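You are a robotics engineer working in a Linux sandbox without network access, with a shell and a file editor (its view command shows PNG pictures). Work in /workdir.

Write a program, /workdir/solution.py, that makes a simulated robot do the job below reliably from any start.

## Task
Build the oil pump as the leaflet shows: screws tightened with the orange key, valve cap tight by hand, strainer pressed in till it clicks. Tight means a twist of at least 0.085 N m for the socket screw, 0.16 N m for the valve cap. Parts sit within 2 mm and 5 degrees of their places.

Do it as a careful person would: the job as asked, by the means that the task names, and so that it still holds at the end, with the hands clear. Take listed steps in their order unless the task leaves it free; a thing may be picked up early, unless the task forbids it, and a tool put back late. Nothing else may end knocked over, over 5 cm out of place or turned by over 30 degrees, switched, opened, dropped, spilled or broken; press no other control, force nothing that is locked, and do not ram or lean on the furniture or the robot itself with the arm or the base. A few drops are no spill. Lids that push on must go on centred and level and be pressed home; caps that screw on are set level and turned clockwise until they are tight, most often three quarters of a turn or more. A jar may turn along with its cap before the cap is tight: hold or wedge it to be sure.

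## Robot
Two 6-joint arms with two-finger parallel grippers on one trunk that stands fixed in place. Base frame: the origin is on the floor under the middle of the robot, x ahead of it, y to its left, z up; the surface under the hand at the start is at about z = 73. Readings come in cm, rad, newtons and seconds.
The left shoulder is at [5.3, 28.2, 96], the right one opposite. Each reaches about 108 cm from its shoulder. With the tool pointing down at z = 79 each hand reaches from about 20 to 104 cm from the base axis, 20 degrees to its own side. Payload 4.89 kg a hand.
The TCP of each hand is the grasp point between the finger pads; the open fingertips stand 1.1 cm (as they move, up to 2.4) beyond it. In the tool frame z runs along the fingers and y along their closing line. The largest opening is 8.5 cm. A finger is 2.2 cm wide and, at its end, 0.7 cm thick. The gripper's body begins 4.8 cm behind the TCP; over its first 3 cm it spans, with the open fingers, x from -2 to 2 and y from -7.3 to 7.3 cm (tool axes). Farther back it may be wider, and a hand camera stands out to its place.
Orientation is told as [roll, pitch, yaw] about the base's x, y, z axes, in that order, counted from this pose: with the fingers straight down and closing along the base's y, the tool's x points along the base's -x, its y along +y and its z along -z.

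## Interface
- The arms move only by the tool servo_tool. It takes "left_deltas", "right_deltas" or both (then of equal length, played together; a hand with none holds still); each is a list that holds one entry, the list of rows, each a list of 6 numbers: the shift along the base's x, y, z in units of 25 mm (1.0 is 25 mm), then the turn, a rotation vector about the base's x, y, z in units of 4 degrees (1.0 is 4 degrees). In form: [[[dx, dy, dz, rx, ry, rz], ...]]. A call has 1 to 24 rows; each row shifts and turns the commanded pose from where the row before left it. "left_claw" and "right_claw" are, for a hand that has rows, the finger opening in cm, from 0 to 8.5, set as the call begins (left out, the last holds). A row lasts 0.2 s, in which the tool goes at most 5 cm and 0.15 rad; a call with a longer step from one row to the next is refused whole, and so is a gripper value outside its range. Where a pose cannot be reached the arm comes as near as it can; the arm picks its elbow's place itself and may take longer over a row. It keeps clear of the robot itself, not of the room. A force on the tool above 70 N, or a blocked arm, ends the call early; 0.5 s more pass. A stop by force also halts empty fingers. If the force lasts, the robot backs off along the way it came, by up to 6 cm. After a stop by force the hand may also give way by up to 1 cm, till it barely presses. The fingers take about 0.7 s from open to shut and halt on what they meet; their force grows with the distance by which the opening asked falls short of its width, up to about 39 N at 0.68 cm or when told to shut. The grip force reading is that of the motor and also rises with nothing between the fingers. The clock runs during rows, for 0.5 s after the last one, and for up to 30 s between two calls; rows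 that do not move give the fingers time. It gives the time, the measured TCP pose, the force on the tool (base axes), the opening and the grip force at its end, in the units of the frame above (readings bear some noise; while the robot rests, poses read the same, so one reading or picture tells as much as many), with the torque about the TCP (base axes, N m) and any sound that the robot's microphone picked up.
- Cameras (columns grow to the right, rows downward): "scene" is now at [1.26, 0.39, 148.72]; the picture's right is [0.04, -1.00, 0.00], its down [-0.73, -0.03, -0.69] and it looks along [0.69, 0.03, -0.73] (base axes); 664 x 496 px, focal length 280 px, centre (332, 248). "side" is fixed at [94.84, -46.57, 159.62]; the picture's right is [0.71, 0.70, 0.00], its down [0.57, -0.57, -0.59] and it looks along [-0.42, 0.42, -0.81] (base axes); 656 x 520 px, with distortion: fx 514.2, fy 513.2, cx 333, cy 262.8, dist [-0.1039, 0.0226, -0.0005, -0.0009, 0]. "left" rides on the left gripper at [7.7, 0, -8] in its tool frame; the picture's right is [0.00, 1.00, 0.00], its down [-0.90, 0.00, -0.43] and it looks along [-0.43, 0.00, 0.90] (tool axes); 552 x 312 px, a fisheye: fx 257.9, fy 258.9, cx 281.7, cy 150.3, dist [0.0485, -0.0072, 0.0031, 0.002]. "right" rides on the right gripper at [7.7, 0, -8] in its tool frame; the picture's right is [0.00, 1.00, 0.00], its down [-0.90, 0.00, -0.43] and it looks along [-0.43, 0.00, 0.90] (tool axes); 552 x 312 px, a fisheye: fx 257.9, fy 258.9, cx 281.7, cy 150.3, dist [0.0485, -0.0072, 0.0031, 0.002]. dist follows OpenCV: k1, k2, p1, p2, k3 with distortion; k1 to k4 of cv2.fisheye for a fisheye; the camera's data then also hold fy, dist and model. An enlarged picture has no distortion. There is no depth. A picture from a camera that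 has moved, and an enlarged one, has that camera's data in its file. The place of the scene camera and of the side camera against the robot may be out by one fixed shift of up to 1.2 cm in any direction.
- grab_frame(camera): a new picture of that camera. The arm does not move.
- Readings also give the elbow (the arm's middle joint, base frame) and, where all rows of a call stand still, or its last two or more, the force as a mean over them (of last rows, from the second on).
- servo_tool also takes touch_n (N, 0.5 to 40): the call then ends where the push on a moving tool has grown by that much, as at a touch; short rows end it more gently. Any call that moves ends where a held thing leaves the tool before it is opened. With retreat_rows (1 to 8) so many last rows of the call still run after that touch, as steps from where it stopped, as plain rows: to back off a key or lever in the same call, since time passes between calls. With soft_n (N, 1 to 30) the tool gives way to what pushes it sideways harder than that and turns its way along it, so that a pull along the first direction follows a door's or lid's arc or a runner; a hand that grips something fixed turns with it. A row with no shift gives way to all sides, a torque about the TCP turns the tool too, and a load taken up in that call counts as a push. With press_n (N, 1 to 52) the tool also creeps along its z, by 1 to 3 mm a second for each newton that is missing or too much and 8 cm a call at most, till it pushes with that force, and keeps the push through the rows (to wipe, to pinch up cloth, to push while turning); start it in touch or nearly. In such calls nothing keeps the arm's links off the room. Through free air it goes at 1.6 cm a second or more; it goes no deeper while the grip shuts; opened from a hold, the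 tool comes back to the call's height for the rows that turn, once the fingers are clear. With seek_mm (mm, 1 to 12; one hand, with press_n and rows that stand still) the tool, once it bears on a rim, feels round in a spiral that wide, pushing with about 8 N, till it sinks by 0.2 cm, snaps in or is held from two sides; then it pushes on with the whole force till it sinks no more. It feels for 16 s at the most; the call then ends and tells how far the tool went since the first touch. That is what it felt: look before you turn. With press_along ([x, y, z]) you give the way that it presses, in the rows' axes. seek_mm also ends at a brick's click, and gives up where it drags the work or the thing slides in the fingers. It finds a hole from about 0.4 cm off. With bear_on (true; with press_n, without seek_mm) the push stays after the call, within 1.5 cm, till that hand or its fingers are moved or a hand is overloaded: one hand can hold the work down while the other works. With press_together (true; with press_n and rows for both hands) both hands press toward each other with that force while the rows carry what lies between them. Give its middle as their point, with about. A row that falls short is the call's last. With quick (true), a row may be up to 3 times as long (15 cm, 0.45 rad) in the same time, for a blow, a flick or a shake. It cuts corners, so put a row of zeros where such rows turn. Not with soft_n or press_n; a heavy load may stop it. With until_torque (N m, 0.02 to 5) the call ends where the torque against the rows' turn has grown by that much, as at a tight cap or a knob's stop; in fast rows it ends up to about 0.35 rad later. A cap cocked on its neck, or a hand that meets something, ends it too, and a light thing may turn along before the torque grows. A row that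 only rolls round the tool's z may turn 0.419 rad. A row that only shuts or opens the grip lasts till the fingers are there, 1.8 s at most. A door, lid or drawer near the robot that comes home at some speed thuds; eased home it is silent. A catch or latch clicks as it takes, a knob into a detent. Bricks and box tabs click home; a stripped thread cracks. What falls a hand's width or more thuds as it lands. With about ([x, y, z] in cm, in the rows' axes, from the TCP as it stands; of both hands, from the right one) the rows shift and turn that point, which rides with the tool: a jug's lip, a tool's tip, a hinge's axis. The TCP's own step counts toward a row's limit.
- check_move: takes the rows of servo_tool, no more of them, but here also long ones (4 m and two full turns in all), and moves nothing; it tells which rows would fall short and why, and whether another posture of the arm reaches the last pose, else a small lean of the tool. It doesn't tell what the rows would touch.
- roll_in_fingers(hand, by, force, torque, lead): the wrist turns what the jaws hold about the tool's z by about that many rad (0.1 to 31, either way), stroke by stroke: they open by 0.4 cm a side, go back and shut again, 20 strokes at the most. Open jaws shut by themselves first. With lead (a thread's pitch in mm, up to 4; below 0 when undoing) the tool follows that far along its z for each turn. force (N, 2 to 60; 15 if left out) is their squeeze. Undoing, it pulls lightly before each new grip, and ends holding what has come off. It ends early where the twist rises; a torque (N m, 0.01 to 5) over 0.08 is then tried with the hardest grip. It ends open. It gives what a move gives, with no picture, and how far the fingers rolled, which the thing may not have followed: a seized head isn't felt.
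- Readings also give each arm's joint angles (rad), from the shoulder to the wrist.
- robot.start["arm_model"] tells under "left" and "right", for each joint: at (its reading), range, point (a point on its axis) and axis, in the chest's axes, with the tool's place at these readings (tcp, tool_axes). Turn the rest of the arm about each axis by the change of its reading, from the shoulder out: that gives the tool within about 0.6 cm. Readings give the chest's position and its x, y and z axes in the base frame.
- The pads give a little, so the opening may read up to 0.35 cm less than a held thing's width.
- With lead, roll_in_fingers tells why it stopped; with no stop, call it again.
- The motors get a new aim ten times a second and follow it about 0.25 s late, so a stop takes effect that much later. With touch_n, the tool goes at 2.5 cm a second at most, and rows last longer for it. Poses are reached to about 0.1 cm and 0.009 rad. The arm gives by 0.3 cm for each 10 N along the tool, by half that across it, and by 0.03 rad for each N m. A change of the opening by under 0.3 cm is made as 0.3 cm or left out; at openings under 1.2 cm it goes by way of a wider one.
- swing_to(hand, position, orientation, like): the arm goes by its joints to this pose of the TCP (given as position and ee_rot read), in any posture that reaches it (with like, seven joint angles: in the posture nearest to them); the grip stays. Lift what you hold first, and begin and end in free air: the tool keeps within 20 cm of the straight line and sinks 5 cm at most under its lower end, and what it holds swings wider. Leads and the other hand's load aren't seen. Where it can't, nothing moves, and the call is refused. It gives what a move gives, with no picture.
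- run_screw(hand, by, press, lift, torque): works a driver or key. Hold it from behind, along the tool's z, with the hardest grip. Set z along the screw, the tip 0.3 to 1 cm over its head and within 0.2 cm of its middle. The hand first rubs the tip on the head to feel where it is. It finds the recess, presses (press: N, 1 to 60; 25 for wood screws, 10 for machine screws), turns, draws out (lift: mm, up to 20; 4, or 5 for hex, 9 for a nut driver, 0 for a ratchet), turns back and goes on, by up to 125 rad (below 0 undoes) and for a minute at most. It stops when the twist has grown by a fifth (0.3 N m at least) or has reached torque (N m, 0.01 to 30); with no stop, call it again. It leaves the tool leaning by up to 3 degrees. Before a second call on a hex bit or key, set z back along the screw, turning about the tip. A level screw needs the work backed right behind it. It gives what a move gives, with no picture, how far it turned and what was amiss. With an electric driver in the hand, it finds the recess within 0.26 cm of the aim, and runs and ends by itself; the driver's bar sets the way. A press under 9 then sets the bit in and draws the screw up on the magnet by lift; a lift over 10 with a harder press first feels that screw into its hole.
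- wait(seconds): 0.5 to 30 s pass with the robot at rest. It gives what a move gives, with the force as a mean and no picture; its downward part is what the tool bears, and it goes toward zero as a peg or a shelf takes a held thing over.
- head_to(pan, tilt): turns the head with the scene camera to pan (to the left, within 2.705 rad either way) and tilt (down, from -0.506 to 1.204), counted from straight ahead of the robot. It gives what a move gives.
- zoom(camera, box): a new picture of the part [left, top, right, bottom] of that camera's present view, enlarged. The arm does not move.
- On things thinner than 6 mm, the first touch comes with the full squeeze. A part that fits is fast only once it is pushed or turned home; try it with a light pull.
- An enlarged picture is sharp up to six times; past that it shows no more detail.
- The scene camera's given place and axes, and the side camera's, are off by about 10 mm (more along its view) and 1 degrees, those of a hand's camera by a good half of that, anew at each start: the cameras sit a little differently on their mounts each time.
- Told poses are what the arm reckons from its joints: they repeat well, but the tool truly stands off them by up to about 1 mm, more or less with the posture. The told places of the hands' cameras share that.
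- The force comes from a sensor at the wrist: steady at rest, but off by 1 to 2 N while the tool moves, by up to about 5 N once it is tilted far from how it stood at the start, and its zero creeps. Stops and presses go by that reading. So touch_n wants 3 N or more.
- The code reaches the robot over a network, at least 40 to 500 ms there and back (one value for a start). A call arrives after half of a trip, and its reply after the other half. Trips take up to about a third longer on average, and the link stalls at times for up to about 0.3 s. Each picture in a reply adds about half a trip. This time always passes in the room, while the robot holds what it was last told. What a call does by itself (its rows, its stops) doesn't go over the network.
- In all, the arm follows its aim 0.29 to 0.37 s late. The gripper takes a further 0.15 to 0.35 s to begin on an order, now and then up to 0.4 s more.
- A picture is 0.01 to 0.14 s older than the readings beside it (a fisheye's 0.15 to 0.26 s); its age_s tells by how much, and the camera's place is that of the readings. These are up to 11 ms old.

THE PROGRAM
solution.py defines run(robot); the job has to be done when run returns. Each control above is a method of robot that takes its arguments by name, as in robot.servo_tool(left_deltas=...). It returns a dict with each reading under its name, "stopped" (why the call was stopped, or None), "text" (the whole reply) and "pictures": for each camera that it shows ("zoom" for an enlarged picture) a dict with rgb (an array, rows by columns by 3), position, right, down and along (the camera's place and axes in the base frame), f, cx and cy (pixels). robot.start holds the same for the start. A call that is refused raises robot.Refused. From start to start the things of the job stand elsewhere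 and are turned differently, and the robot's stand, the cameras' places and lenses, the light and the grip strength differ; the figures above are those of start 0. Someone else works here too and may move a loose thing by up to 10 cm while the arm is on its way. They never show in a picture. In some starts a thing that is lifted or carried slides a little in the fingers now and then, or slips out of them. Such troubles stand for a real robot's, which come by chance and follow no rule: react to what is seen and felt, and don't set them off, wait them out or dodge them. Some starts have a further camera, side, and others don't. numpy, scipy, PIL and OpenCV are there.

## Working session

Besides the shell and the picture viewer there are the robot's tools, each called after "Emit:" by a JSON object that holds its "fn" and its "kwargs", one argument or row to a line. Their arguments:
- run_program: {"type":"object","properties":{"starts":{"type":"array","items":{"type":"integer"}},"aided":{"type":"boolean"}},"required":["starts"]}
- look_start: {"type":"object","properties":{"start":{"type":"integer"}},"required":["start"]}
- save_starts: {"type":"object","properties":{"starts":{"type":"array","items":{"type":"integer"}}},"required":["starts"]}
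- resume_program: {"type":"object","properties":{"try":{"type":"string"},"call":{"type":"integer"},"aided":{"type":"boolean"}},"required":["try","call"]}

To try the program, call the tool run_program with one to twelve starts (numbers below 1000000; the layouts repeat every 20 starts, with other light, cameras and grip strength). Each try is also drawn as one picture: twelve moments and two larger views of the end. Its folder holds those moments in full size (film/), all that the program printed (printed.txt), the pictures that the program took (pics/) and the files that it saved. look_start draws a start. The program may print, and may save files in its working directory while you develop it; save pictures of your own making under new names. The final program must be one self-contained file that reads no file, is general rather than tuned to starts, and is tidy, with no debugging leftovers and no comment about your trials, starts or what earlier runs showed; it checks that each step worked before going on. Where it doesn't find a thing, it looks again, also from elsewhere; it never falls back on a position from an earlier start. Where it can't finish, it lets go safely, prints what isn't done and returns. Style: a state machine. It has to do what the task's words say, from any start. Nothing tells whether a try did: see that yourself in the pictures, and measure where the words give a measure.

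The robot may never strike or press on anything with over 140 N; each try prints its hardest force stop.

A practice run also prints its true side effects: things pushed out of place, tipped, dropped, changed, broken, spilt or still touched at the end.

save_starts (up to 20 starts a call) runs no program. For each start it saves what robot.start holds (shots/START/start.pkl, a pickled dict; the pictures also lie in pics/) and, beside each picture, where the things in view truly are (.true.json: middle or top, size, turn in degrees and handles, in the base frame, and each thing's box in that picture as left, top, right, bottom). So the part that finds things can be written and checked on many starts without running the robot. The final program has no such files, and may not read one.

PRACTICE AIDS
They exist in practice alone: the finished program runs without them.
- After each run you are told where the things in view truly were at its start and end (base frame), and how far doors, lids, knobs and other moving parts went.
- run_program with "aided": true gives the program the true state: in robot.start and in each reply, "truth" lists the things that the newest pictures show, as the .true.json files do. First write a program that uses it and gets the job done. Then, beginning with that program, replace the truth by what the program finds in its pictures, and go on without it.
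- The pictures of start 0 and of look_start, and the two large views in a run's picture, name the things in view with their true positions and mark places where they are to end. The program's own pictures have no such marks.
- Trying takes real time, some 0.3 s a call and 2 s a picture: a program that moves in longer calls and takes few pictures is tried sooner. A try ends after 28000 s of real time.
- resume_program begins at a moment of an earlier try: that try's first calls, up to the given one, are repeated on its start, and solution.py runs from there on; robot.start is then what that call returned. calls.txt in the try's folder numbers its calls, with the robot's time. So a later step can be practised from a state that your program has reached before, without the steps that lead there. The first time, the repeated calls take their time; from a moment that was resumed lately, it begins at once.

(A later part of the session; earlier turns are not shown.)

```bash
cd /workdir; cat src/k_job.py src/b_things.py
```

```text
# ------------------------------------------------------------- state machine

MOST_SETBACKS = 14
MOST_STATES = 130


class State(enum.Enum):
    CALIBRATE = enum.auto()
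    SURVEY = enum.auto()
    BEGIN_STEP = enum.auto()
    FIND = enum.auto()
    PICK = enum.auto()
    LAY_DOWN = enum.auto()
    HAND_OVER = enum.auto()
    MEASURE = enum.auto()
    FIND_BASE = enum.auto()
    OFFER = enum.auto()
    FIT = enum.auto()
    CHECK = enum.auto()
    RECOVER = enum.auto()
    PARK = enum.auto()
    DONE = enum.auto()


class Job:
    """The state machine: each state is a method of its name, which returns the next state."""

    def __init__(self, robot):
        self.bench = Bench(robot)
        self.finder, self.hands, self.fitter = Finder(self.bench), Hands(self.bench), Fitter(self.bench)
        self.todo, self.undone = collections.deque(STEPS), []
        self.step = None
        self.setbacks, self.states = collections.Counter(), collections.Counter()
        self.trouble = None
        self.whole_views = []
        self.sighting = None
        self.tried, self.misses = [], 0
        self.style = Style.TOP
        self.arm = self.bench.left
        self.measures = 0
        self.felt_home = False
        self.regrips, self.idle_turns = 0, 0
        self.base_found = False
        self.post_seen = False

    def run(self):
        state = State.CALIBRATE
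        while state is not State.DONE:
            self.states[self.step] += 1
            try:
                if self.states[self.step] > MOST_STATES and state is not State.PARK:
                    state = self.give_up('it makes no headway')
                else:
                    state = getattr(self, state.name.lower())()
            except Exception as trouble:  # whatever goes wrong, the hands have to end safely
                state = self.after(trouble)

    def after(self, trouble):
        """The state that follows a setback."""
        print(f'{self.step.title if self.step else "looking round"}: {trouble}')
        self.trouble = trouble
        self.setbacks[self.step] += 5 if isinstance(trouble, NotFound) else 1
        if self.setbacks[self.step] > MOST_SETBACKS:
            return self.give_up(trouble)
        if isinstance(trouble, BaseMoved):
            return State.FIND_BASE
        return State.RECOVER if self.step else State.CALIBRATE

    def give_up(self, reason):
        """Drops the remaining steps, but for putting back the key if it is in hand."""
        print(f'Giving up: {reason}')
        self.undone += [step for step in self.todo if step not in self.undone]
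        self.todo.clear()
        if self.arm.load and self.step.way is Way.DRIVE:
            self.undone = [step for step in self.undone if step is not STOW_KEY]
            self.todo.append(STOW_KEY)
            self.step = STOW_KEY
            return State.RECOVER
        return State.PARK

    def end_step(self):
        self.todo.popleft()
        self.tried.clear()
        return State.BEGIN_STEP

    # ---- states

    def calibrate(self):
        bench = self.bench
        bench.things.clear()
        views = bench.overview(back=3 * (self.setbacks[None] % 3))
        bench.place('pump', bench.spot_pump(views))
        bench.chart(views)
        self.whole_views = [view.corrected(bench.calibrate(arm)) for arm, view in zip(bench.arms, views)]
        bench.chart(self.whole_views)
        return State.SURVEY

    def survey(self):
        bench, finder = self.bench, self.finder
        boards = {'cover board': ('cover', 'pin', 'screw'),
                  'gear board': ('long gear', 'short gear', 'plunger', 'spring', 'cap', 'strainer')}
        close = {}
        for arm, board in zip((bench.right, bench.left), boards):
            wide, close[board] = bench.survey(arm, bench.things[board].middle)
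            self.whole_views += wide
        bench.chart(self.whole_views)
        self.whole_views = []
        for board in boards:
            bench.refine_board(board, close[board])
        finder.loose.clear()
        finder.note(KINDS['key'], self.fitter.place(STOW_KEY, STOW_KEY.home))
        for board, names in boards.items():
            finder.take_stock(close.pop(board), names)
        return State.BEGIN_STEP

    def begin_step(self):
        if not self.todo:
            return State.PARK
        self.step = self.todo[0]
        if self.bench.fitted.pop(self.step.title, None):
            del self.bench.things[self.step.title]
            return State.CHECK
        return State.OFFER if self.arm.load else State.FIND

    def find(self):
        self.sighting = None
        self.sighting = self.finder.find(self.step.kind)
        part = self.bench.things[self.sighting.name]
        if part.shape is KEY and not self.post_seen and part.axis[2] > 0.99:
            self.bench.place('post', Body(KEY_POST, pose(rot(heading(part.T) * Z), (*part.T[:2, 3], TABLE_TOP))))
            self.post_seen = True
        return State.PICK

    def choose_grip(self):
        """The arm and grip for the sighted part; after several misses it is first moved to a free place."""
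        bench, step, (name, _, _, clutter) = self.bench, self.step, self.sighting
        styles = [Style.TOP, Style.FLANK, Style.ROUGH]
        if self.misses % 3 == 2:
            styles = [Style.TOP, Style.ROUGH, Style.FLANK]
        for style in styles:
            fixed = style is Style.TOP and step.kind.shape is COVER
            destination = self.fitter.place(step, step.home).T if fixed else None
            for arm in bench.arms_for(bench.things[name].middle):
                fitting = arm if style is Style.TOP else bench.other(arm)
                if style is not Style.ROUGH and not self.fitter.within_reach(fitting, step):
                    continue
                for grip in ranked_grips(bench, arm, name, step.kind, style, clutter, self.tried)[:120]:
                    for option in sorted((grip, grip.flipped()), key=lambda option: abs(arm.spin(option.T))):
                        if feasible(bench, arm, name, option, destination):
                            return arm, option
        self.finder.postpone(name)
        raise Setback('there is no room to grip the part')

    def pick(self):
        name, _, views, _ = self.sighting
        self.arm, grip = self.choose_grip()
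        self.tried.append(grip.T)
        self.misses += 1
        self.hands.take(self.arm, grip, views, self.finder.blockers(grip.body.middle, [name]), wary=self.misses < 4)
        self.finder.forget(name)
        self.sighting, self.style, self.misses, self.measures = None, grip.style, 0, 0
        if grip.style is Style.TOP and self.fitter.entered(self.step, self.arm.held):
            return State.FIT
        self.hands.lift(self.arm)
        if grip.style is Style.TOP:
            return State.MEASURE if self.step.way is Way.DRIVE else State.OFFER
        return State.HAND_OVER if grip.style is Style.FLANK else State.LAY_DOWN

    def lay_down(self):
        self.finder.note(self.step.kind, self.hands.lay_down(self.arm))
        self.finder.prefer(self.step.kind)
        return State.FIND

    def hand_over(self):
        giver, taker = self.arm, self.bench.other(self.arm)
        try:
            self.hands.hand_over(giver, self.step.kind)
        finally:
            if taker.load:
                self.arm, self.style = taker, Style.TOP
        return State.MEASURE if self.step.way is Way.DRIVE else State.OFFER

    def measure(self):
        self.fitter.measure(self.arm, self.step)
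        self.measures += 1
        load = self.arm.load
        tilt, (x, _, z) = angle(load.axis, -Z), load.T[:3, 3]
        slide = z - fingertip(self.arm.opening) - self.step.kind.top[1]
        if self.step.way is Way.DRIVE and (tilt > 0.035 or abs(x) > 0.3 or slide > 1.1) and self.regrips < 8:
            self.regrips += 1
            self.todo.appendleft(STOW_KEY)
            self.step = STOW_KEY
        return State.LAY_DOWN if tilt > 0.45 else State.OFFER

    def find_base(self):
        find = self.bench.find_pump if self.step.base == 'pump' else self.bench.find_post
        find(self.bench.other(self.arm))
        self.base_found = True
        return State.OFFER

    def offer(self):
        tolerance = (0.16, 1.0, np.inf)[min(self.measures, 2)]
        if not self.fitter.offer(self.arm, self.step, tolerance, wary=not self.base_found):
            return State.MEASURE
        self.measures, self.base_found = 0, False
        return State.FIT

    def fit(self):
        arm, step, fitter = self.arm, self.step, self.fitter
        if step.way is Way.DRIVE:
            self.idle_turns += 1
            tight, self.idle_turns = fitter.drive(arm, step), 0
            return self.end_step() if tight else State.OFFER
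        clicks = self.bench.link.clicks
        fitter.lower(arm, step)
        if step.push:
            fitter.push(arm, step.push)
        if step.way is Way.SCREW_ON:
            fitter.screw_on(arm, step)
        clicked = step.way is not Way.CLICK or fitter.press_in(arm, step, clicks)
        self.hands.let_go(arm)
        self.felt_home = clicked or fitter.press_on(arm, step, clicks)
        if not self.felt_home:
            self.finder.note(step.kind, fitter.place(step, step.home + 0.3))
            raise Setback('no click was heard')
        return State.CHECK

    def check(self):
        """Looks whether the part is home: with one picture, and in doubt from three sides."""
        arm, step, fitter = self.arm, self.step, self.fitter
        felt_home, self.felt_home = self.felt_home, False
        home = fitter.place(step, step.home)
        evidence, part = 0.0, None
        if felt_home:
            fitter.look_at_base(arm, step, [home])
            top = apply(home.T, 0.8 * home.shape.high[2] * Z)
            evidence, part = fitter.inspect(step, [arm.close_view(top, home.shape.reach + 1.5)])
        if evidence < 0.4 or not fitter.at_home(step, part):
            evidence, part = fitter.inspect(step, self.bench.close_looks(arm, home, home.shape.reach + 3))
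        seen = evidence > (0.2 if felt_home else 0.55)
        if seen and fitter.at_home(step, part) and (felt_home or step.way in (Way.SLIDE, Way.MESH)):
            if step is STOW_KEY:
                self.finder.note(step.kind, home)
            else:
                self.bench.fitted[step.title] = home.at(inv(self.bench.things['pump'].T) @ home.T)
                self.bench.place('pump', self.bench.things['pump'])
            return self.end_step()
        if seen:
            self.finder.note(step.kind, part)
            self.finder.prefer(step.kind)
        else:
            self.finder.lose(step.kind, home.middle)
        raise Setback('the part is not at its place')

    def recover(self):
        """Frees the hands, finds out whether the part is still held, and goes on from there."""
        bench, arm, step = self.bench, self.arm, self.step
        bench.link.call('wait', seconds=1)
        left_at = None
        for hand in bench.arms:
            if hand.load and (hand is not arm or not hand.holds):
                left_at, hand.load = hand.held, None
                hand.grip(max(hand.opening, 1.5))
        for hand in (bench.other(arm), arm):
            if bench.room(hand, hand.pose) < 1.5 and bench.creep(hand, hand.pose @ shift(z=-3), 12) > 2 and hand.load:
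                left_at = self.hands.let_go(hand)
        if left_at:
            if np.hypot(*self.fitter.offset(step, left_at)[:2]) < 1.5 and step.way is not Way.DRIVE:
                return State.CHECK
            self.finder.lose(step.kind, left_at.middle)
        if not arm.load:
            return State.FIND
        if isinstance(self.trouble, NoTurn) and self.idle_turns % 3 == 0:
            setting_in = next(other for other in STEPS if other.at == step.at)
            self.todo.extendleft([setting_in, STOW_KEY])
            return State.BEGIN_STEP
        again = self.setbacks[step] % 3 > 0 and not isinstance(self.trouble, NoWay)
        if self.style is Style.TOP:
            return State.MEASURE if again or arm.load.shape is KEY else State.LAY_DOWN
        return State.HAND_OVER if self.style is Style.FLANK and again else State.LAY_DOWN

    def park(self):
        """Puts down what is still held, takes the hands clear and tells what is done."""
        bench = self.bench
        for arm in sorted(bench.arms, key=lambda arm: bool(arm.load), reverse=True):
                if bench.room(arm, arm.pose) < 1.5:
                    bench.creep(arm, arm.pose @ shift(z=-4), 12)
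                if arm.load and arm.holds:
                    self.hands.lay_down(arm)
                if arm.load:
                    bench.creep(arm, moved(arm.pose, (TABLE_TOP - bench.lowest(arm, arm.pose)) * Z), 4)
                    self.hands.let_go(arm, 8.0)
                bench.rest(arm)
        print('Not done: ' + ', '.join(step.title for step in self.undone) if self.undone else 'The pump is built.')
        return State.DONE


def run(robot):
    Job(robot).run()


# -------------------------------------------------------------------- things

FACE = 4.6
COVER_THICKNESS = 0.8
GEAR_SEATS = (-1.5, 0.0), (1.5, 0.0)
PIN_HOLES = (-3.6, 1.9), (3.6, 1.9)
SCREW_HOLES = (-3.8, -1.9), (3.8, -1.9), (0.0, 2.2)
VALVE, INLET = (-6.4, 0.0), (6.6, 0.0)
PLATE_TOP = 1.4
BOARD_TOP = 0.9

PUMP = Shape(
    [Block((-9, 9), (-5.5, 5.5), (0, PLATE_TOP), 'blue'),
     Block((-4.6, 4.6), (-2.8, 2.8), (1.4, FACE), 'steel', corner=1.0),
     Block((-1.2, 1.2), (-5.0, 5.0), (1.4, 2.3), 'steel', edged=False),
     Block((-6, 6), (-0.8, 0.8), (1.4, 3.6), 'steel', edged=False),
     Post(1.4, 1.4, 5.15, 'steel', at=VALVE), Post(1.0, 5.15, 6.0, 'steel', at=VALVE, edged=False),
     Post(1.4, 1.4, 5.6, 'steel', at=INLET)],
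    [arc(*at, FACE, 0.405, 0.13) for at in PIN_HOLES] + [arc(*at, FACE, 0.3, 0.1) for at in SCREW_HOLES]
    + [arc(x, y, FACE, 1.785, 0.3, np.arctan2(0, x) - 1.9, np.arctan2(0, x) + 1.9) for x, y in GEAR_SEATS]
    + [arc(*VALVE, 6.0, 0.615, 0.2), arc(*INLET, 5.6, 0.81, 0.2)], step=0.4)

COVER = Shape(
    [Block((-4.6, 4.6), (-2.8, 2.8), (0, COVER_THICKNESS), 'green', corner=1.0)]
    + [Post(1.05, COVER_THICKNESS, 1.3, 'green', at=at) for at in GEAR_SEATS],
    [arc(*at, z, 0.42, 0.13) for at in PIN_HOLES for z in (0, COVER_THICKNESS)]
    + [arc(*at, z, 0.33, 0.1) for at in SCREW_HOLES for z in (0, COVER_THICKNESS)]
    + [arc(*at, z, 0.63, 0.2) for at in GEAR_SEATS for z in (0, 1.3)], step=0.3)


def gear_shape(height, stuff):
    return Shape([Post(0.6, 0, 1.0, 'steel', (0.12, 0)), Post(0.6, 2.6, height, 'steel', (0, 0.12)),
                  Post(1.14, 1.0, 2.6, stuff, edged=False), Post(1.7, 1.12, 2.48, stuff, edged=False)],
                 [arc(0, 0, z, 1.14, 0.15) for z in (1.0, 2.6)], step=0.13)


LONG_GEAR = gear_shape(6.4, 'steel')
SHORT_GEAR = gear_shape(4.2, 'black')
PIN = Shape([Post(0.395, 0, 2.4, 'brass', (0.11, 0.11))], step=0.1)
SCREW = Shape([Post(0.29, 0, 1.3, 'black', (0.08, 0)), Post(0.5, 1.3, 1.9, 'black', (0, 0.04))], step=0.07)
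PLUNGER = Shape([Post(0.6, 0, 1.4, 'steel', (0.1, 0.1)), Post(0.3, 1.4, 4.4, 'steel', (0, 0.06))], step=0.13)
SPRING = Shape([Post(0.53, 0, 3.2, 'red')], step=0.11)
CAP = Shape([Post(1.5, 0, 2.6, 'brass', (0, 0.15))], [arc(0, 0, 0, 0.95, 0.2)], step=0.2)
STRAINER = Shape([Post(0.7, 0, 1.2, 'steel', (0.12, 0)), Post(1.0, 1.2, 2.6, 'black'),
                  Post(2.1, 2.6, 3.8, 'black', (0.2, 0)), Post(2.1, 3.5, 4.0, 'black', (0, 0.2), edged=False),
                  Post(1.8, 3.7, 4.005, 'steel', edged=False)], step=0.18)
KEY = Shape([Post(0.27, 0, 8.6, 'steel'), Bar((-3.6, 3.6), (-0.8, 0.8), (8.6, 10.2), 'orange', corner=0.4)], step=0.2)
KEY_POST = Shape([Post(1.0, BOARD_TOP, 4.9, 'wood')], [arc(0, 0, 4.9, 0.375, 0.1)], step=0.2)
KEY_POST_ON_BOARD = shift(7.0, 4.0)


def board_shape(rings, others=()):
    return Shape([Block((-12.5, 12.5), (-12, 12), (0, BOARD_TOP), 'wood'), *others]
                 + [Post(radius, BOARD_TOP, top, 'wood', at=at) for at, radius, top in rings], step=0.5)


GEAR_BOARD = board_shape([((-7, 3), 1.4, 1.9), ((8.5, 2), 1.3, 1.9), ((-4.5, -6.5), 1.25, 1.7),
                          ((1, -6.5), 1.3, 1.7), ((8.5, -6.5), 1.3, 1.9)])
COVER_BOARD = board_shape([((x, -7), 1.08, 1.7) for x in (-9, -4)] + [((x, -7), 0.92, 1.7) for x in (1, 5.5, 10)],
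                          [Block((x - 0.4, x + 0.4), (2.3, 6.7), (BOARD_TOP, 1.7), 'wood') for x in (-8, -3)])
LEAFLET_LEAN = np.radians(30)
LEAFLET = Shape([Block((0, 0.6), (-21, 21), (0, 30), 'paper')], step=1.0)
```

```bash
cd /workdir; cat src/d_arm.py
```

```text
# ---------------------------------------------------------------------- arms

HAND_DOWN = np.diag([-1.0, 1.0, -1.0])
FULL_OPEN = 8.5
PAD_HALF_WIDTH = 1.1
SPIN_LIMIT = 2.98
STANDOFF = 3.5


def fingertip(opening):
    """How far the fingertips stand beyond the TCP."""
    return np.sqrt(5.71 ** 2 - (opening / 2 - 0.5) ** 2) - 3.25


def hand_shape(opening, camera=True):
    """The gripper, with or without its camera, in the tool frame."""
    half, tip = opening / 2, fingertip(opening)
    solids = [Post(4.0, -24.0, -7.8), Block((-2.0, 2.0), (-4.2, 4.2), (-7.8, -4.8))]
    solids += [Block((3.5, 9.8), (-2.3, 2.3), (-11.0, -6.6))] * camera
    for inner, outer, wide, z0, z1 in ((0.0, 0.72, PAD_HALF_WIDTH, tip - 3.75, tip),
                                       (0.7, 1.4, 0.8, tip - 3.75, tip - 0.58),
                                       (1.4, 2.0, 0.8, tip - 3.75, tip - 2.4),
                                       (-0.1, 3.3, 1.95, tip - 6.0, tip - 3.7),
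                                       (-1.0, 5.6 - 0.6 * half, 1.95, -9.5, tip - 6.0)):
        for sign in (-1, 1):
            solids.append(Block((-wide, wide), sorted((sign * (half + inner), sign * (half + outer))), (z0, z1)))
    return Shape(solids)


@functools.lru_cache(None)
def finger_ends(opening):
    """A few points on the outer edges of the fingertips."""
    pads = grid(np.linspace(-1, 1, 6) * PAD_HALF_WIDTH, (0, 0.72), [0])
    sides = grid((-PAD_HALF_WIDTH, PAD_HALF_WIDTH), (0, 0.72), (-0.5, -1.0))
    backs = grid(np.linspace(-0.8, 0.8, 4), [1.4], [-0.58])
    points = np.concatenate([p.reshape(-1, 3) for p in (pads, sides, backs)]) + (0, opening / 2, fingertip(opening))
    return np.concatenate([points, points * (1, -1, 1)])


@functools.lru_cache(None)
def hand_balls(opening):
    """Balls (centres, radii) that cover the outside of the hand, finely so at the fingertips."""
    pieces = []
    for solid in hand_shape(opening).solids:
        step, radius = (0.3, 0.0) if solid.low[2] > -3.2 else (0.8, 0.15) if solid.low[2] > -10 else (1.6, 0.6)
        points = solid.surface(step)
        pieces.append((points, np.full(len(points), radius)))
    return joined(pieces)


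class Link:
    """The connection to the robot; keeps the newest readings and counts the clicks heard."""

    def __init__(self, robot):
        self.robot, self.readings, self.clicks = robot, dict(robot.start), 0

    def call(self, control, **arguments):
        try:
            reply = getattr(self.robot, control)(**arguments)
        except self.robot.Refused as refusal:
            raise Setback(f'{control} was refused: {refusal}') from refusal
        self.readings.update(reply)
        sounds = reply['text'].partition('heard:')[2].partition('\n')[0]
        self.clicks += 'snap' in sounds or 'click' in sounds
        return reply

    def play(self, paths, claws=None, rest=0, **options):
        """Leads arms through their lists of tool poses, one pose a row; returns the last reply."""
        rows = {}
        for arm, path in paths.items():
            poses = [arm.pose] + list(path)
            rows[arm] = [[*((b[:3, 3] - a[:3, 3]) / 2.5), *(np.degrees(rotvec(b[:3, :3] @ a[:3, :3].T)) / 4)]
                         for a, b in zip(poses, poses[1:])]
        count = max(map(len, rows.values())) + rest
        for first in range(0, count, 24):
            arguments = dict(options)
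            for arm, steps in rows.items():
                padded = steps + [[0.0] * 6] * (count - len(steps))
                arguments[arm.side + '_deltas'] = [np.array(padded[first:first + 24]).tolist()]
                if first == 0 and (claws or {}).get(arm) is not None:
                    arguments[arm.side + '_claw'] = float(np.clip(claws[arm], 0, FULL_OPEN))
            reply = self.call('servo_tool', **arguments)
            if reply['stopped'] or 'out of reach' in reply['text']:
                break
        return reply


class Arm:
    """One arm: its readings, its kinematics and its camera."""

    def __init__(self, link, side):
        self.link, self.side = link, side
        self.sign = 1 if side == 'left' else -1
        self.mount_error = np.eye(4)
        self.white = np.ones(3)
        self.load, self.load_width = None, 0.0
        lens = link.robot.start['pictures'][side]
        self.told_mount = inv(self.pose) @ pose(frame(lens['along'], lens['right']), lens['position'])
        model = link.readings['arm_model'][side]
        point, across, tool = np.array(model['point']), np.array(model['axis'][1]), np.array(model['tool_axes'])[:, 2]
        flat = point - np.outer((point - point[0]) @ across, across)
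        self.shoulder = point[0] + link.readings['chest position']
        self.upper_arm = np.linalg.norm(flat[3] - flat[1])
        self.forearm = np.linalg.norm(flat[4] - flat[3])
        self.side_offset = (point[5] - point[0]) @ across
        self.hand_length = (model['tcp'] - point[5]) @ tool
        self.wrist_length = np.linalg.norm(model['tcp'] - self.hand_length * tool - point[5])
        self.home = self.posed((40, 30 * self.sign - 4, 102))

    def reading(self, name):
        return np.array(self.link.readings[f'{self.side}_{name}'])

    @property
    def pose(self):
        return pose(Rotation.from_euler('xyz', self.reading('ee_rot')).as_matrix() @ HAND_DOWN, self.reading('position'))

    @property
    def opening(self):
        return float(self.reading('width'))

    @property
    def holds(self):
        """Whether the fingers are still shut on the load."""
        return bool(self.load) and abs(self.opening - self.load_width) < 0.3

    @property
    def held(self):
        """The load, where it is in the room."""
        return self.load.at(self.pose @ self.load.T)

    @property
    def fingers(self):
        return Body(hand_shape(self.opening, False), self.pose)

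    def slid_load(self, x=0.0, z=0.0, tilts=0.0):
        """The load in the tool frame after sliding between the pads, and tilting by so many small steps."""
        tilt = tilts * min(0.22, 0.6 / self.load.shape.reach)
        return self.load.at(shift(x, 0, z) @ turned(self.load.T, tilt * Y, (fingertip(self.opening) - 0.5) * Z))

    @property
    def camera(self):
        """The camera's pose in the tool frame."""
        return self.told_mount @ self.mount_error

    def wrist(self, position, along):
        """The wrist's centre, the normal of the arm's plane and the axis of the middle wrist joint."""
        centre = position - self.hand_length * along
        out = centre - self.shoulder
        pan = np.arctan2(out[1], out[0]) - np.arcsin(np.clip(self.side_offset / np.hypot(*out[:2]), -1, 1))
        across = bearing(pan + np.pi / 2)
        return centre, across, unit(np.cross(along, across))

    def spin(self, T):
        """The angle of the last joint at this tool pose."""
        forward = self.wrist(T[:3, 3], T[:3, 2])[2]
        return float(np.arctan2(T[:3, 1] @ -forward, T[:3, 0] @ -forward))

    def posed(self, position, along=-Z, spin=0.0):
        """The tool pose with the fingers along a direction and the last joint at an angle."""
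        position, along = np.asarray(position, float), unit(along)
        return pose(frame(along, -self.wrist(position, along)[2]) @ rot(-spin * Z), position)

    def links(self, T):
        """Balls (centres, radii) that enclose the forearm and wrist, or None where T is out of reach."""
        centre, across, forward = self.wrist(T[:3, 3], T[:3, 2])
        inner = centre - self.wrist_length * forward
        outer = inner - self.side_offset * across
        span = outer - self.shoulder
        far = np.linalg.norm(span)
        ahead = np.cross(across, Z)
        if (not 22 < far < 0.97 * (self.upper_arm + self.forearm) or span @ ahead < 12 or forward @ ahead < -0.3
                or np.hypot(*centre[:2]) < 23 or abs(T[:3, 2] @ across) > 0.93 or abs(self.spin(T)) > SPIN_LIMIT):
            return None
        run = (self.upper_arm ** 2 - self.forearm ** 2 + far ** 2) / (2 * far)
        elbow = self.shoulder + (run * span + np.sqrt(self.upper_arm ** 2 - run ** 2) * np.cross(span, across)) / far
        centres = np.concatenate([np.linspace(elbow, outer, 8), np.linspace(outer, inner, 4)[1:],
                                  np.linspace(inner, centre, 4)[1:], [centre - 2 * T[:3, 2]]])
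        return centres, np.full(len(centres), 6.0)

    def between(self, start, goal, stride=4.2, turn=0.135):
        """Tool poses, a row apart, that lead straight from start to goal without overrunning the last joint."""
        spins = self.spin(start), self.spin(goal)
        swing = angle(start[:3, 2], goal[:3, 2]) + abs(spins[1] - spins[0])
        count = int(max(1, np.linalg.norm(goal[:3, 3] - start[:3, 3]) / stride + 0.999, 0.7 * swing / turn))
        while True:
            path = [self.posed((1 - t) * start[:3, 3] + t * goal[:3, 3], (1 - t) * start[:3, 2] + t * goal[:3, 2],
                               (1 - t) * spins[0] + t * spins[1]) for t in np.arange(1, count + 1) / count]
            largest = max(map(turn_between, [start] + path, path))
            if largest <= turn * 1.05 or count > 90:
                return path
            count = int(count * largest / turn) + 1

    def grip(self, opening, rows=1):
        self.link.play({self: []}, {self: opening}, rest=rows)
        return self.opening

    def picture(self, reply, name):
        picture = reply['pictures'][name]
        told = pose(frame(picture['along'], picture['right']), picture['position'])
        return View(picture['rgb'], told @ self.mount_error, picture['f'], (picture['cx'], picture['cy']),
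                    self.white, picture.get('dist'), self.fingers)

    def wide_view(self):
        return self.picture(self.link.call('grab_frame', camera=self.side), self.side)

    def close_view(self, point, radius):
        """An enlarged picture of what lies within the radius of a point."""
        lens = self.link.robot.start['pictures'][self.side]
        whole = View(lens['rgb'], self.pose @ self.camera, lens['f'], (lens['cx'], lens['cy']), self.white, lens['dist'])
        half = float(np.clip(lens['f'] * radius / np.linalg.norm(point - whole.eye), 46, 150))
        height, width = lens['rgb'].shape[:2]
        u, v = np.clip(whole.project(point), half, (width - half, height - half))
        box = [int(u - half), int(v - half), int(u + half), int(v + half)]
        return self.picture(self.link.call('zoom', camera=self.side, box=box), 'zoom')

    def load_view(self, holder, error=(0, 0, 0)):
        """An enlarged picture of what a hand holds, told in that hand's tool frame; things show shifted by error."""
        return self.close_view(holder.held.middle, holder.load.shape.reach + 2).relative_to(moved(holder.pose, error))
```

```bash
cd /workdir; cat src/f_bench.py
```

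```text
# --------------------------------------------------------------------- bench

TABLE_TOP = 73.0
CRUISE = TABLE_TOP + 9.0
LINE_OF_SIGHT = unit((0, -0.2, 1))


def tilted(yaw=0.0, pitch=0.0, roll=0.0):
    """Tool axes turned so from straight down; a pitch above zero points the fingers back at the robot."""
    return rot(yaw * Z) @ rot(pitch * Y) @ rot(roll * X) @ HAND_DOWN


def raised(body):
    """A board or the pump without the plate that it stands on."""
    return Body(Shape(body.shape.solids[1:]), body.T)


class Bench:
    """Knows what stands where, and gets the arms and their cameras round it."""

    def __init__(self, robot):
        self.link = Link(robot)
        self.left, self.right = self.arms = Arm(self.link, 'left'), Arm(self.link, 'right')
        self.things = {}
        self.fitted = {}

    def other(self, arm):
        return self.right if arm is self.left else self.left

    def arms_for(self, point):
        """Both arms, the one on the point's side first."""
        return self.arms if point[1] > 0 else self.arms[::-1]

    @property
    def middle(self):
        """The place on the table midway between the boards."""
        return (self.things['gear board'].T[:3, 3] + self.things['cover board'].T[:3, 3]) / 2

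    def place(self, name, body):
        """Notes where a thing is; the pump takes its fitted parts along, and the cover's board its post."""
        self.things[name] = body
        if name == 'pump':
            self.things.update({part: local.at(body.T @ local.T) for part, local in self.fitted.items()})
        if name == 'cover board':
            self.things['post'] = Body(KEY_POST, body.T @ KEY_POST_ON_BOARD)

    def around(self, point, within, without=()):
        return [body for name, body in self.things.items() if name not in without and body.distance(point) < within]

    # ---- keeping clear

    def clearance(self, points, without=(), limit=3.0):
        """How far each point is from the things on the bench, counted up to the limit."""
        flat = points.reshape(-1, 3)
        room, centre = np.full(len(flat), limit), flat.mean(0)
        for body in self.around(centre, np.linalg.norm(flat - centre, axis=1).max() + limit, without):
            local = apply(inv(body.T), flat)
            near = ((local > body.shape.low - limit) & (local < body.shape.high + limit)).all(1)
            room[near] = np.minimum(room[near], body.shape.distance(local[near]))
        return room.reshape(points.shape[:-1])

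    def room(self, arm, T, opening=None, without=(), loaded=True, alone=False):
        """The least room, up to 3 cm, that the arm with what it holds has at a tool pose."""
        links = arm.links(T)
        if links is None:
            return -np.inf
        points, radii = hand_balls(round(arm.opening if opening is None else opening, 1))
        room = min(3.0, (self.clearance(apply(T, points), without, 3.6) - radii).min(),
                   (self.clearance(links[0], without, 9.0) - links[1]).min())
        if loaded and arm.load:
            room = min(room, self.clearance(apply(T @ arm.load.T, arm.load.shape.surface(0.5)), without).min())
        return room if alone else min(room, self.room_between(arm, T, self.other(arm).pose, opening))

    def room_between(self, arm, T, other_T, opening=None):
        """The least room between the two arms at these tool poses."""
        other, opening = self.other(arm), round(arm.opening if opening is None else opening, 1)
        hands = Body(hand_shape(opening), T), Body(hand_shape(other.opening), other_T)
        links, gaps = (arm.links(T), other.links(other_T)), [3.0]
        for balls, hand in zip(links, hands[::-1]):
            if balls:
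                gaps.append((hand.distance(balls[0]) - balls[1]).min())
        if all(links):
            (mine, my_radii), (others, other_radii) = links
            gaps.append((np.linalg.norm(mine[:, None] - others, axis=2) - my_radii[:, None] - other_radii).min())
        if np.linalg.norm(T[:3, 3] - other_T[:3, 3]) < 35:
            points, radii = hand_balls(opening)
            gaps.append((hands[1].distance(apply(T, points)) - radii).min())
        return float(min(gaps))

    # ---- moving

    def lowest(self, arm, T):
        """The height of the lowest point of the hand and its load at a tool pose."""
        hand = apply(T, hand_balls(round(arm.opening, 1))[0])[:, 2].min()
        return min(hand, arm.load.at(T @ arm.load.T).bottom) if arm.load else hand

    def exits(self, arm, end):
        """Clear ways, as lists of poses, from a tool pose up to where the hand passes over all the parts."""
        least = max(self.room(arm, end), -3.0)
        least = min(0.7 * least, least, 1.2) - 0.08
        for back, aside in ((0, 0), (5, 0), (10, 0), (0, 3), (0, 7), (4, 4), (16, 0)):
            for azimuth in spread(0, 2 * np.pi, 0.8) if aside else [0]:
                out = moved(end @ shift(z=-back), aside * bearing(azimuth))
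                way = [out] * bool(back or aside)
                rise = CRUISE - self.lowest(arm, out)
                while rise < 26 and self.room(arm, moved(out, max(rise, 0) * Z)) < 1.25:
                    rise = max(rise, 0) + 2
                way += [moved(out, rise * Z)] * bool(rise > 0)
                if rise < 26 and self.clear(arm, [end, *way], least):
                    yield way

    def clear(self, arm, corners, least):
        """Whether the arm keeps so much room along the straight lines between tool poses."""
        return all(self.room(arm, T) > least for a, b in itertools.pairwise(corners) for T in arm.between(a, b, 1.5))

    def ways(self, arm, start, goal, low):
        """Clear ways between two tool poses, by their corners; unless low, they pass over all the parts."""
        least = min(self.room(arm, start), self.room(arm, goal))
        near = np.linalg.norm((goal - start)[:2, 3]) < 2.5 and turn_between(start, goal) < 0.5
        if (low or near) and self.clear(arm, [start, goal], min(0.7 * least, least, 1.2) - 0.08):
            yield [start, goal]
        outs, ins = ([way for way in itertools.islice(self.exits(arm, end), 2)] for end in (start, goal))
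        for out, into in itertools.product(outs, ins):
            a, b = [start, *out][-1], [goal, *into][-1]
            top = max(a[2, 3], b[2, 3])
            detours = [[]] + [[moved(T, (top + rise - T[2, 3]) * Z) for T in (a, b)] for rise in (0, 4, 9, 16)]
            for height, rise in itertools.product((96, 106), (0, 6)):
                front = arm.posed((42, (start[1, 3] + goal[1, 3]) / 2, height))
                detours.append([moved(a, rise * Z), front, moved(b, rise * Z)])
            detours += [[a @ shift(z=-first), b @ shift(z=-last)] for first, last in ((0, 8), (8, 0), (8, 8), (14, 14))]
            for detour in detours:
                if self.clear(arm, [a, *detour, b], 1.1):
                    yield [start, *out, *detour, *into[::-1], goal]

    def route(self, arm, start, goal, low=False):
        """A clear path from one tool pose to another, or None."""
        corners = self.room(arm, goal) >= 0 and next(self.ways(arm, start, goal, low), None)
        if not corners:
            return None
        legs = [(a, b) for a, b in itertools.pairwise(corners) if np.abs(a - b).max() > 1e-6]
        return [T for a, b in legs for T in arm.between(a, b) + [b]] or [goal]

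    def travel(self, arm, goal, opening=None, low=False):
        """Takes the arm through free air to a tool pose."""
        if opening is not None and abs(opening - arm.opening) > 0.25:
            self.set_opening(arm, opening)
        for _ in range(3):
            path = self.route(arm, arm.pose, goal, low)
            if path or any(True for _ in self.exits(arm, arm.pose)) and self.room(arm, arm.pose) > 0:
                break
            self.wriggle(arm)
        if not path:
            raise NoWay(f'the {arm.side} arm finds no clear way')
        self.follow(arm, path)

    def wriggle(self, arm):
        """Makes the small move that gains most room for an arm that is hemmed in or at the end of its reach."""
        start, spin = arm.pose, np.clip(arm.spin(arm.pose), 0.2 - SPIN_LIMIT, SPIN_LIMIT - 0.2)
        position, along = start[:3, 3], start[:3, 2]
        for far, lean in ((2.5, 0.25), (5, 0.5), (9, 0.9)):
            options = [arm.posed(position + far * way, along - down * Z, spin)
                       for down in (0, lean) for way in (0 * Z, -along, Z, X, -X, Y, -Y)]
            goal = max(options, key=lambda T: self.room(arm, T) + max(self.room(arm, halfway(start, T)), -3))
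            if self.room(arm, goal) > 0:
                break
        self.creep(arm, goal, 10)

    def set_opening(self, arm, opening):
        """Opens or shuts the empty fingers, after rising to where they have room for it."""
        if min(self.room(arm, arm.pose, width) for width in (opening, (opening + arm.opening) / 2)) < 0.3:
            for way in itertools.islice(self.exits(arm, arm.pose), 1):
                path = [T for a, b in itertools.pairwise([arm.pose, *way]) for T in arm.between(a, b) + [b]]
                if path:
                    self.follow(arm, path)
        arm.grip(opening)

    def follow(self, arm, path):
        stopped = self.link.play({arm: path})['stopped']
        if stopped:
            raise Setback(f'the {arm.side} arm was stopped: {stopped}')
        if np.linalg.norm(arm.pose[:3, 3] - path[-1][:3, 3]) > 0.6:
            raise NoWay(f'the {arm.side} arm fell short')

    def creep(self, arm, goal, touch, stride=0.5):
        """Moves straight and slowly to a tool pose or till the tool meets something; returns how far it falls short."""
        short = np.inf
        for _ in range(3):
            stopped = self.link.play({arm: arm.between(arm.pose, goal, stride, 0.04)}, touch_n=touch)['stopped']
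            before, short = short, float(np.linalg.norm(arm.pose[:3, 3] - goal[:3, 3]))
            if arm.load and (arm.opening < 0.15 or 'left the tool' in (stopped or '')):
                raise Setback(f'the load has slipped from the {arm.side} hand')
            if not stopped or short < 0.12 or short > before - 0.1:
                break
        return short

    def rest(self, arm):
        """Sends the arm out of the way."""
        if np.linalg.norm((arm.pose - arm.home)[:3, 3]) > 2:
            self.travel(arm, arm.home)

    # ---- looking

    def station(self, arm, eye, axes):
        """The tool pose, with these axes, that puts the arm's camera at the eye."""
        return pose(axes, eye - axes @ arm.camera[:3, 3])

    def facing(self, arm, target, distance, axes):
        """The tool pose, with these axes, from which the camera sees the target clear of the fingers."""
        return self.station(arm, target - distance * axes @ arm.camera[:3, :3] @ LINE_OF_SIGHT, axes)

    def vantage(self, arm, target, sides, near):
        """A free tool pose, turned much like near, that sees the target from the first side that it can; or None."""
        sight = frame(arm.camera[:3, :3] @ LINE_OF_SIGHT)
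        for side, far in itertools.product(sides, (24, 29)):
            rolls = [frame(-side) @ rot(roll * Z) @ sight.T for roll in spread(0, 2 * np.pi, 0.4)]
            for axes in sorted(rolls, key=lambda axes: turn_between(axes, near))[:7]:
                T = self.facing(arm, target, far, axes)
                if self.room(arm, T) > 2:
                    return T
        return None

    def close_looks(self, arm, body, radius):
        """Pictures of a body from three sides, or none if the arm cannot get there."""
        target, points = body.middle, apply(body.T, body.shape.surface(0.6))
        blockers = [other for other in self.around(target, 20) if other.distance(target) > 0.3]
        options = []
        for yaw, pitch, roll in ((0, 0, 0), (0, -0.3, 0), (0, 0, 0.35), (0, -0.3, 0.35), (0.9, 0, 0), (-0.9, 0, 0),
                                 (0, 0.35, 0), (0, -0.6, 0), (0, 0, -0.35)):
            axes = tilted(yaw, pitch, roll)
            for far, (back, aside) in itertools.product(
                    (21, 26), ((0.1, 0), (0.55, 0.3), (0.55, -0.3), (0.15, 0.4), (0.15, -0.4))):
                eye = target + far * axes @ unit((back, aside, -1))
                T = self.station(arm, eye, axes)
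                if self.room(arm, T, FULL_OPEN, alone=True) > 1.5:
                    hidden = np.mean(np.any([other.hides(points, eye, -0.02) for other in blockers], 0))
                    options.append((T, unit(eye - target), far / 30 + 2 * hidden + 0.3 * (abs(yaw) + abs(pitch) + abs(roll))))
            if len(options) > 13:
                break
        if len(options) < 3:
            return []

        def worth(trio):
            a, b, c = (way for _, way, _ in trio)
            return 3 * min(angle(a, b), angle(b, c), angle(a, c), 0.5) - sum(cost for _, _, cost in trio)

        views = []
        self.rest(self.other(arm))
        trio = max(itertools.combinations(options, 3), key=worth)
        spares = sorted((option for option in options if all(option is not other for other in trio)), key=lambda option: option[2])
        for T, _, _ in [*trio, *spares[:5]]:
            if len(views) < 3:
                with contextlib.suppress(NoWay):
                    self.travel(arm, T, FULL_OPEN)
                    views.append(arm.close_view(target, radius))
        return views if len(views) > 1 else []

    def survey(self, arm, centre):
        """Whole and enlarged pictures of about 50 by 50 cm of the table, from two places."""
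        wide, close = [], []
        self.rest(self.other(arm))
        for back, inward, pitch in ((2, -3, 0.2), (18, 7, 0)):
            eye = np.array([centre[0] - back, centre[1] - inward * arm.sign, TABLE_TOP + 43])
            toward = np.array([np.sign(50 - eye[0]), -np.sign(eye[1]), 0])
            options = (self.station(arm, eye + step * toward, tilted(0, pitch)) for step in range(0, 30, 3))
            T = next((T for T in options if self.room(arm, T, FULL_OPEN) > 2), None)
            if T is not None:
                self.travel(arm, T, FULL_OPEN)
                wide.append(arm.wide_view())
                for x, y in itertools.product((-11, 7), (-12, 12)):
                    close.append(arm.close_view(np.array([centre[0] + x, centre[1] + y, TABLE_TOP]), 15))
        return wide, close

    # ---- getting to know the bench

    def overview(self, back):
        """A whole picture of the bench from each hand."""
        goals = {arm: pose(tilted(0, 0.2), (56 - back, 22 * arm.sign, 110 + back)) for arm in self.arms}
        self.link.play({arm: arm.between(arm.pose, goal) for arm, goal in goals.items()},
                       dict.fromkeys(self.arms, FULL_OPEN), rest=1)
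        views = [arm.wide_view() for arm in self.arms]
        for arm, view in zip(self.arms, views):
            arm.white = view.white = mat_colour(view, TABLE_TOP)
        return views

    def spot_pump(self, views):
        """The pump, roughly and perhaps the wrong way round, by its blue plate."""
        plan = Plan(views, TABLE_TOP + 1)
        score, pump = plan.slab(plan.share('blue'), PUMP, spread(0, np.pi, 0.06), TABLE_TOP)
        if score < 0.2:
            raise Setback('the pump is not in sight')
        return pump

    def spot_board(self, name, shape, plan):
        """Notes roughly where a board is: the gears' board lies left of the pump, the cover's right of it."""
        side = (plan.places[..., 1] > self.things['pump'].T[1, 3]) == (shape is GEAR_BOARD)
        score, board = plan.slab(plan.share('wood') * side, shape, spread(-0.6, 0.6, 0.03) - np.pi / 2, TABLE_TOP)
        if score < 0.5:
            raise Setback(f'the {name} is not in sight')
        self.place(name, board)

    def chart(self, views):
        """Finds the boards, the table's edges and the leaflet in whole pictures."""
        plan = Plan(views, TABLE_TOP + 1)
        xs, ys = plan.places[:, 0, 0], plan.places[0, :, 1]
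        self.spot_board('gear board', GEAR_BOARD, plan)
        self.spot_board('cover board', COVER_BOARD, plan)
        x, y, _ = self.middle

        plan = Plan(views, TABLE_TOP)
        mat = plan.share('mat')
        across = ys[ndimage.minimum_filter1d(mat[(xs > x - 30) & (xs < x - 16)].mean(0), 5) > 0.5]
        along = xs[ndimage.minimum_filter1d(mat[:, np.abs(ys - y) < 30].mean(1), 5) > 0.5]
        if not len(across) or not len(along) or across[-1] < y + 40:
            raise Setback('the edges of the table are not in sight')
        table = Block((min(along[0], x - 35), x + 38), (min(across[0], y - 55) - 1, across[-1] + 1), (TABLE_TOP - 4, TABLE_TOP))
        self.things['table'] = Body(Shape([table]), pose())
        self.things['wall'] = Body(Shape([Block((-50, 150), (across[-1] + 2, 150), (0, 250))]), pose())
        self.things['back wall'] = Body(Shape([Block((x + 38, 200), (-150, 150), (0, 250))]), pose())

        paper = plan.share('paper') * (xs > x + 10)[:, None] * (np.abs(ys - y) < 50) > 0.5
        paper = ndimage.binary_opening(ndimage.binary_closing(paper, np.ones((1, 9))), np.ones((2, 25)))
        foot = np.argmax(paper.sum(1) * plan.STEP > 25)
        if foot:
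            run = np.convolve(paper[foot:foot + 4].any(0), np.ones(int(42 / plan.STEP)), 'same')
            origin = xs[foot], ys[run == run.max()].mean(), TABLE_TOP
            self.things['leaflet'] = Body(LEAFLET, pose(rot(LEAFLET_LEAN * Y), origin))

    def refine_board(self, name, views):
        self.place(name, fit(self.things[name], views, 0.8, give=(1, 1, 0.02, 1e-4, 1e-4, 0.05))[0])

    def calibrate(self, arm):
        """Finds how the arm's camera truly sits, and where the pump is; returns the camera's correction."""
        pump = self.things['pump']
        target, views = apply(pump.T, FACE * Z), []
        self.rest(self.other(arm))
        for yaw, pitch, roll, far in ((0, 0.1, 0, 25), (-1.1, 0, 0, 21), (0, -0.3, 0, 24), (1.1, 0, 0, 21),
                                      (0, 0.4, 0, 21), (0, 0, -0.35 * arm.sign, 22), (0, 0, 0.3 * arm.sign, 22)):
            options = (self.facing(arm, target, far + more, tilted(yaw, pitch, roll)) for more in (0, 3, 6))
            T = next((T for T in options if self.room(arm, T, FULL_OPEN) > 2.5), None)
            if T is not None:
                self.travel(arm, T, FULL_OPEN)
                views.append(arm.close_view(target, 9 if views else 11.5))
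        if len(views) < 5:
            raise Setback(f'the {arm.side} camera cannot get round the pump')
        found = []
        for half_turn in (0, np.pi):
            start = pump.at(pump.T @ pose(rot(half_turn * Z)))
            seen, _ = max((fit(start.at(moved(start.T, (x, y, 0))), views[:1], 0.7, give=(1, 1, 1, 0.01, 0.01, 0.1))
                           for x in (-1, 0, 1) for y in (-1, 0, 1)), key=lambda pair: pair[1])
            for share in (0, 0.5, 1):
                x, y = (seen.T + share * (start.T - seen.T))[:2, 3]
                guess = seen.at(pose(rot(heading(seen.T) * Z), (x, y, TABLE_TOP)))
                first = inv(views[0].T) @ guess.T @ inv(seen.T) @ views[0].T
                placed, error, _ = calibrate(guess, [view.corrected(first) for view in views], 1.0)
                placed, rest, agree = calibrate(placed, [view.corrected(first @ error) for view in views], 0.25)
                found.append((agree, placed, first @ error @ rest))
        agree, placed, error = max(found, key=lambda trio: trio[0])
        worst = min(fit(placed, [view.corrected(error)], 0.1, give=(1e-3,) * 6)[1] for view in views)
        if agree < 0.5 or worst < 0.3:
            raise Setback(f'the {arm.side} camera does not make out the pump')
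        self.place('pump', placed)
        arm.mount_error = arm.mount_error @ error
        return error

    def find_post(self, arm):
        """Finds the key's post anew after its board has been moved."""
        wide, close = self.survey(arm, self.things['cover board'].middle)
        self.spot_board('cover board', COVER_BOARD, Plan(wide, TABLE_TOP + 1))
        self.refine_board('cover board', close)

    def find_pump(self, arm):
        """Finds the pump anew after it has been moved."""
        self.rest(self.other(arm))
        self.travel(arm, pose(tilted(0, 0.2), (self.middle[0] - 14, self.middle[1] + 6 * arm.sign, 106)), FULL_OPEN)
        rough = self.spot_pump([arm.wide_view()])
        views = [arm.close_view(rough.middle, 13)]
        guesses = [rough.at(moved(rough.T, (x, y, 0)) @ pose(rot(turn * Z)))
                   for x, y, turn in itertools.product((-1, 0, 1), (-1, 0, 1), (0, np.pi))]
        found = [fit(guess, views, 0.7, [part.at(guess.T @ part.T) for part in self.fitted.values()],
                     give=(1, 1, 0.03, 1e-4, 1e-4, 0.1)) for guess in guesses]
        pump, agree = max(found, key=lambda pair: pair[1])
        if agree < 0.45:
            raise Setback('the pump cannot be made out')
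        self.place('pump', pump)
```

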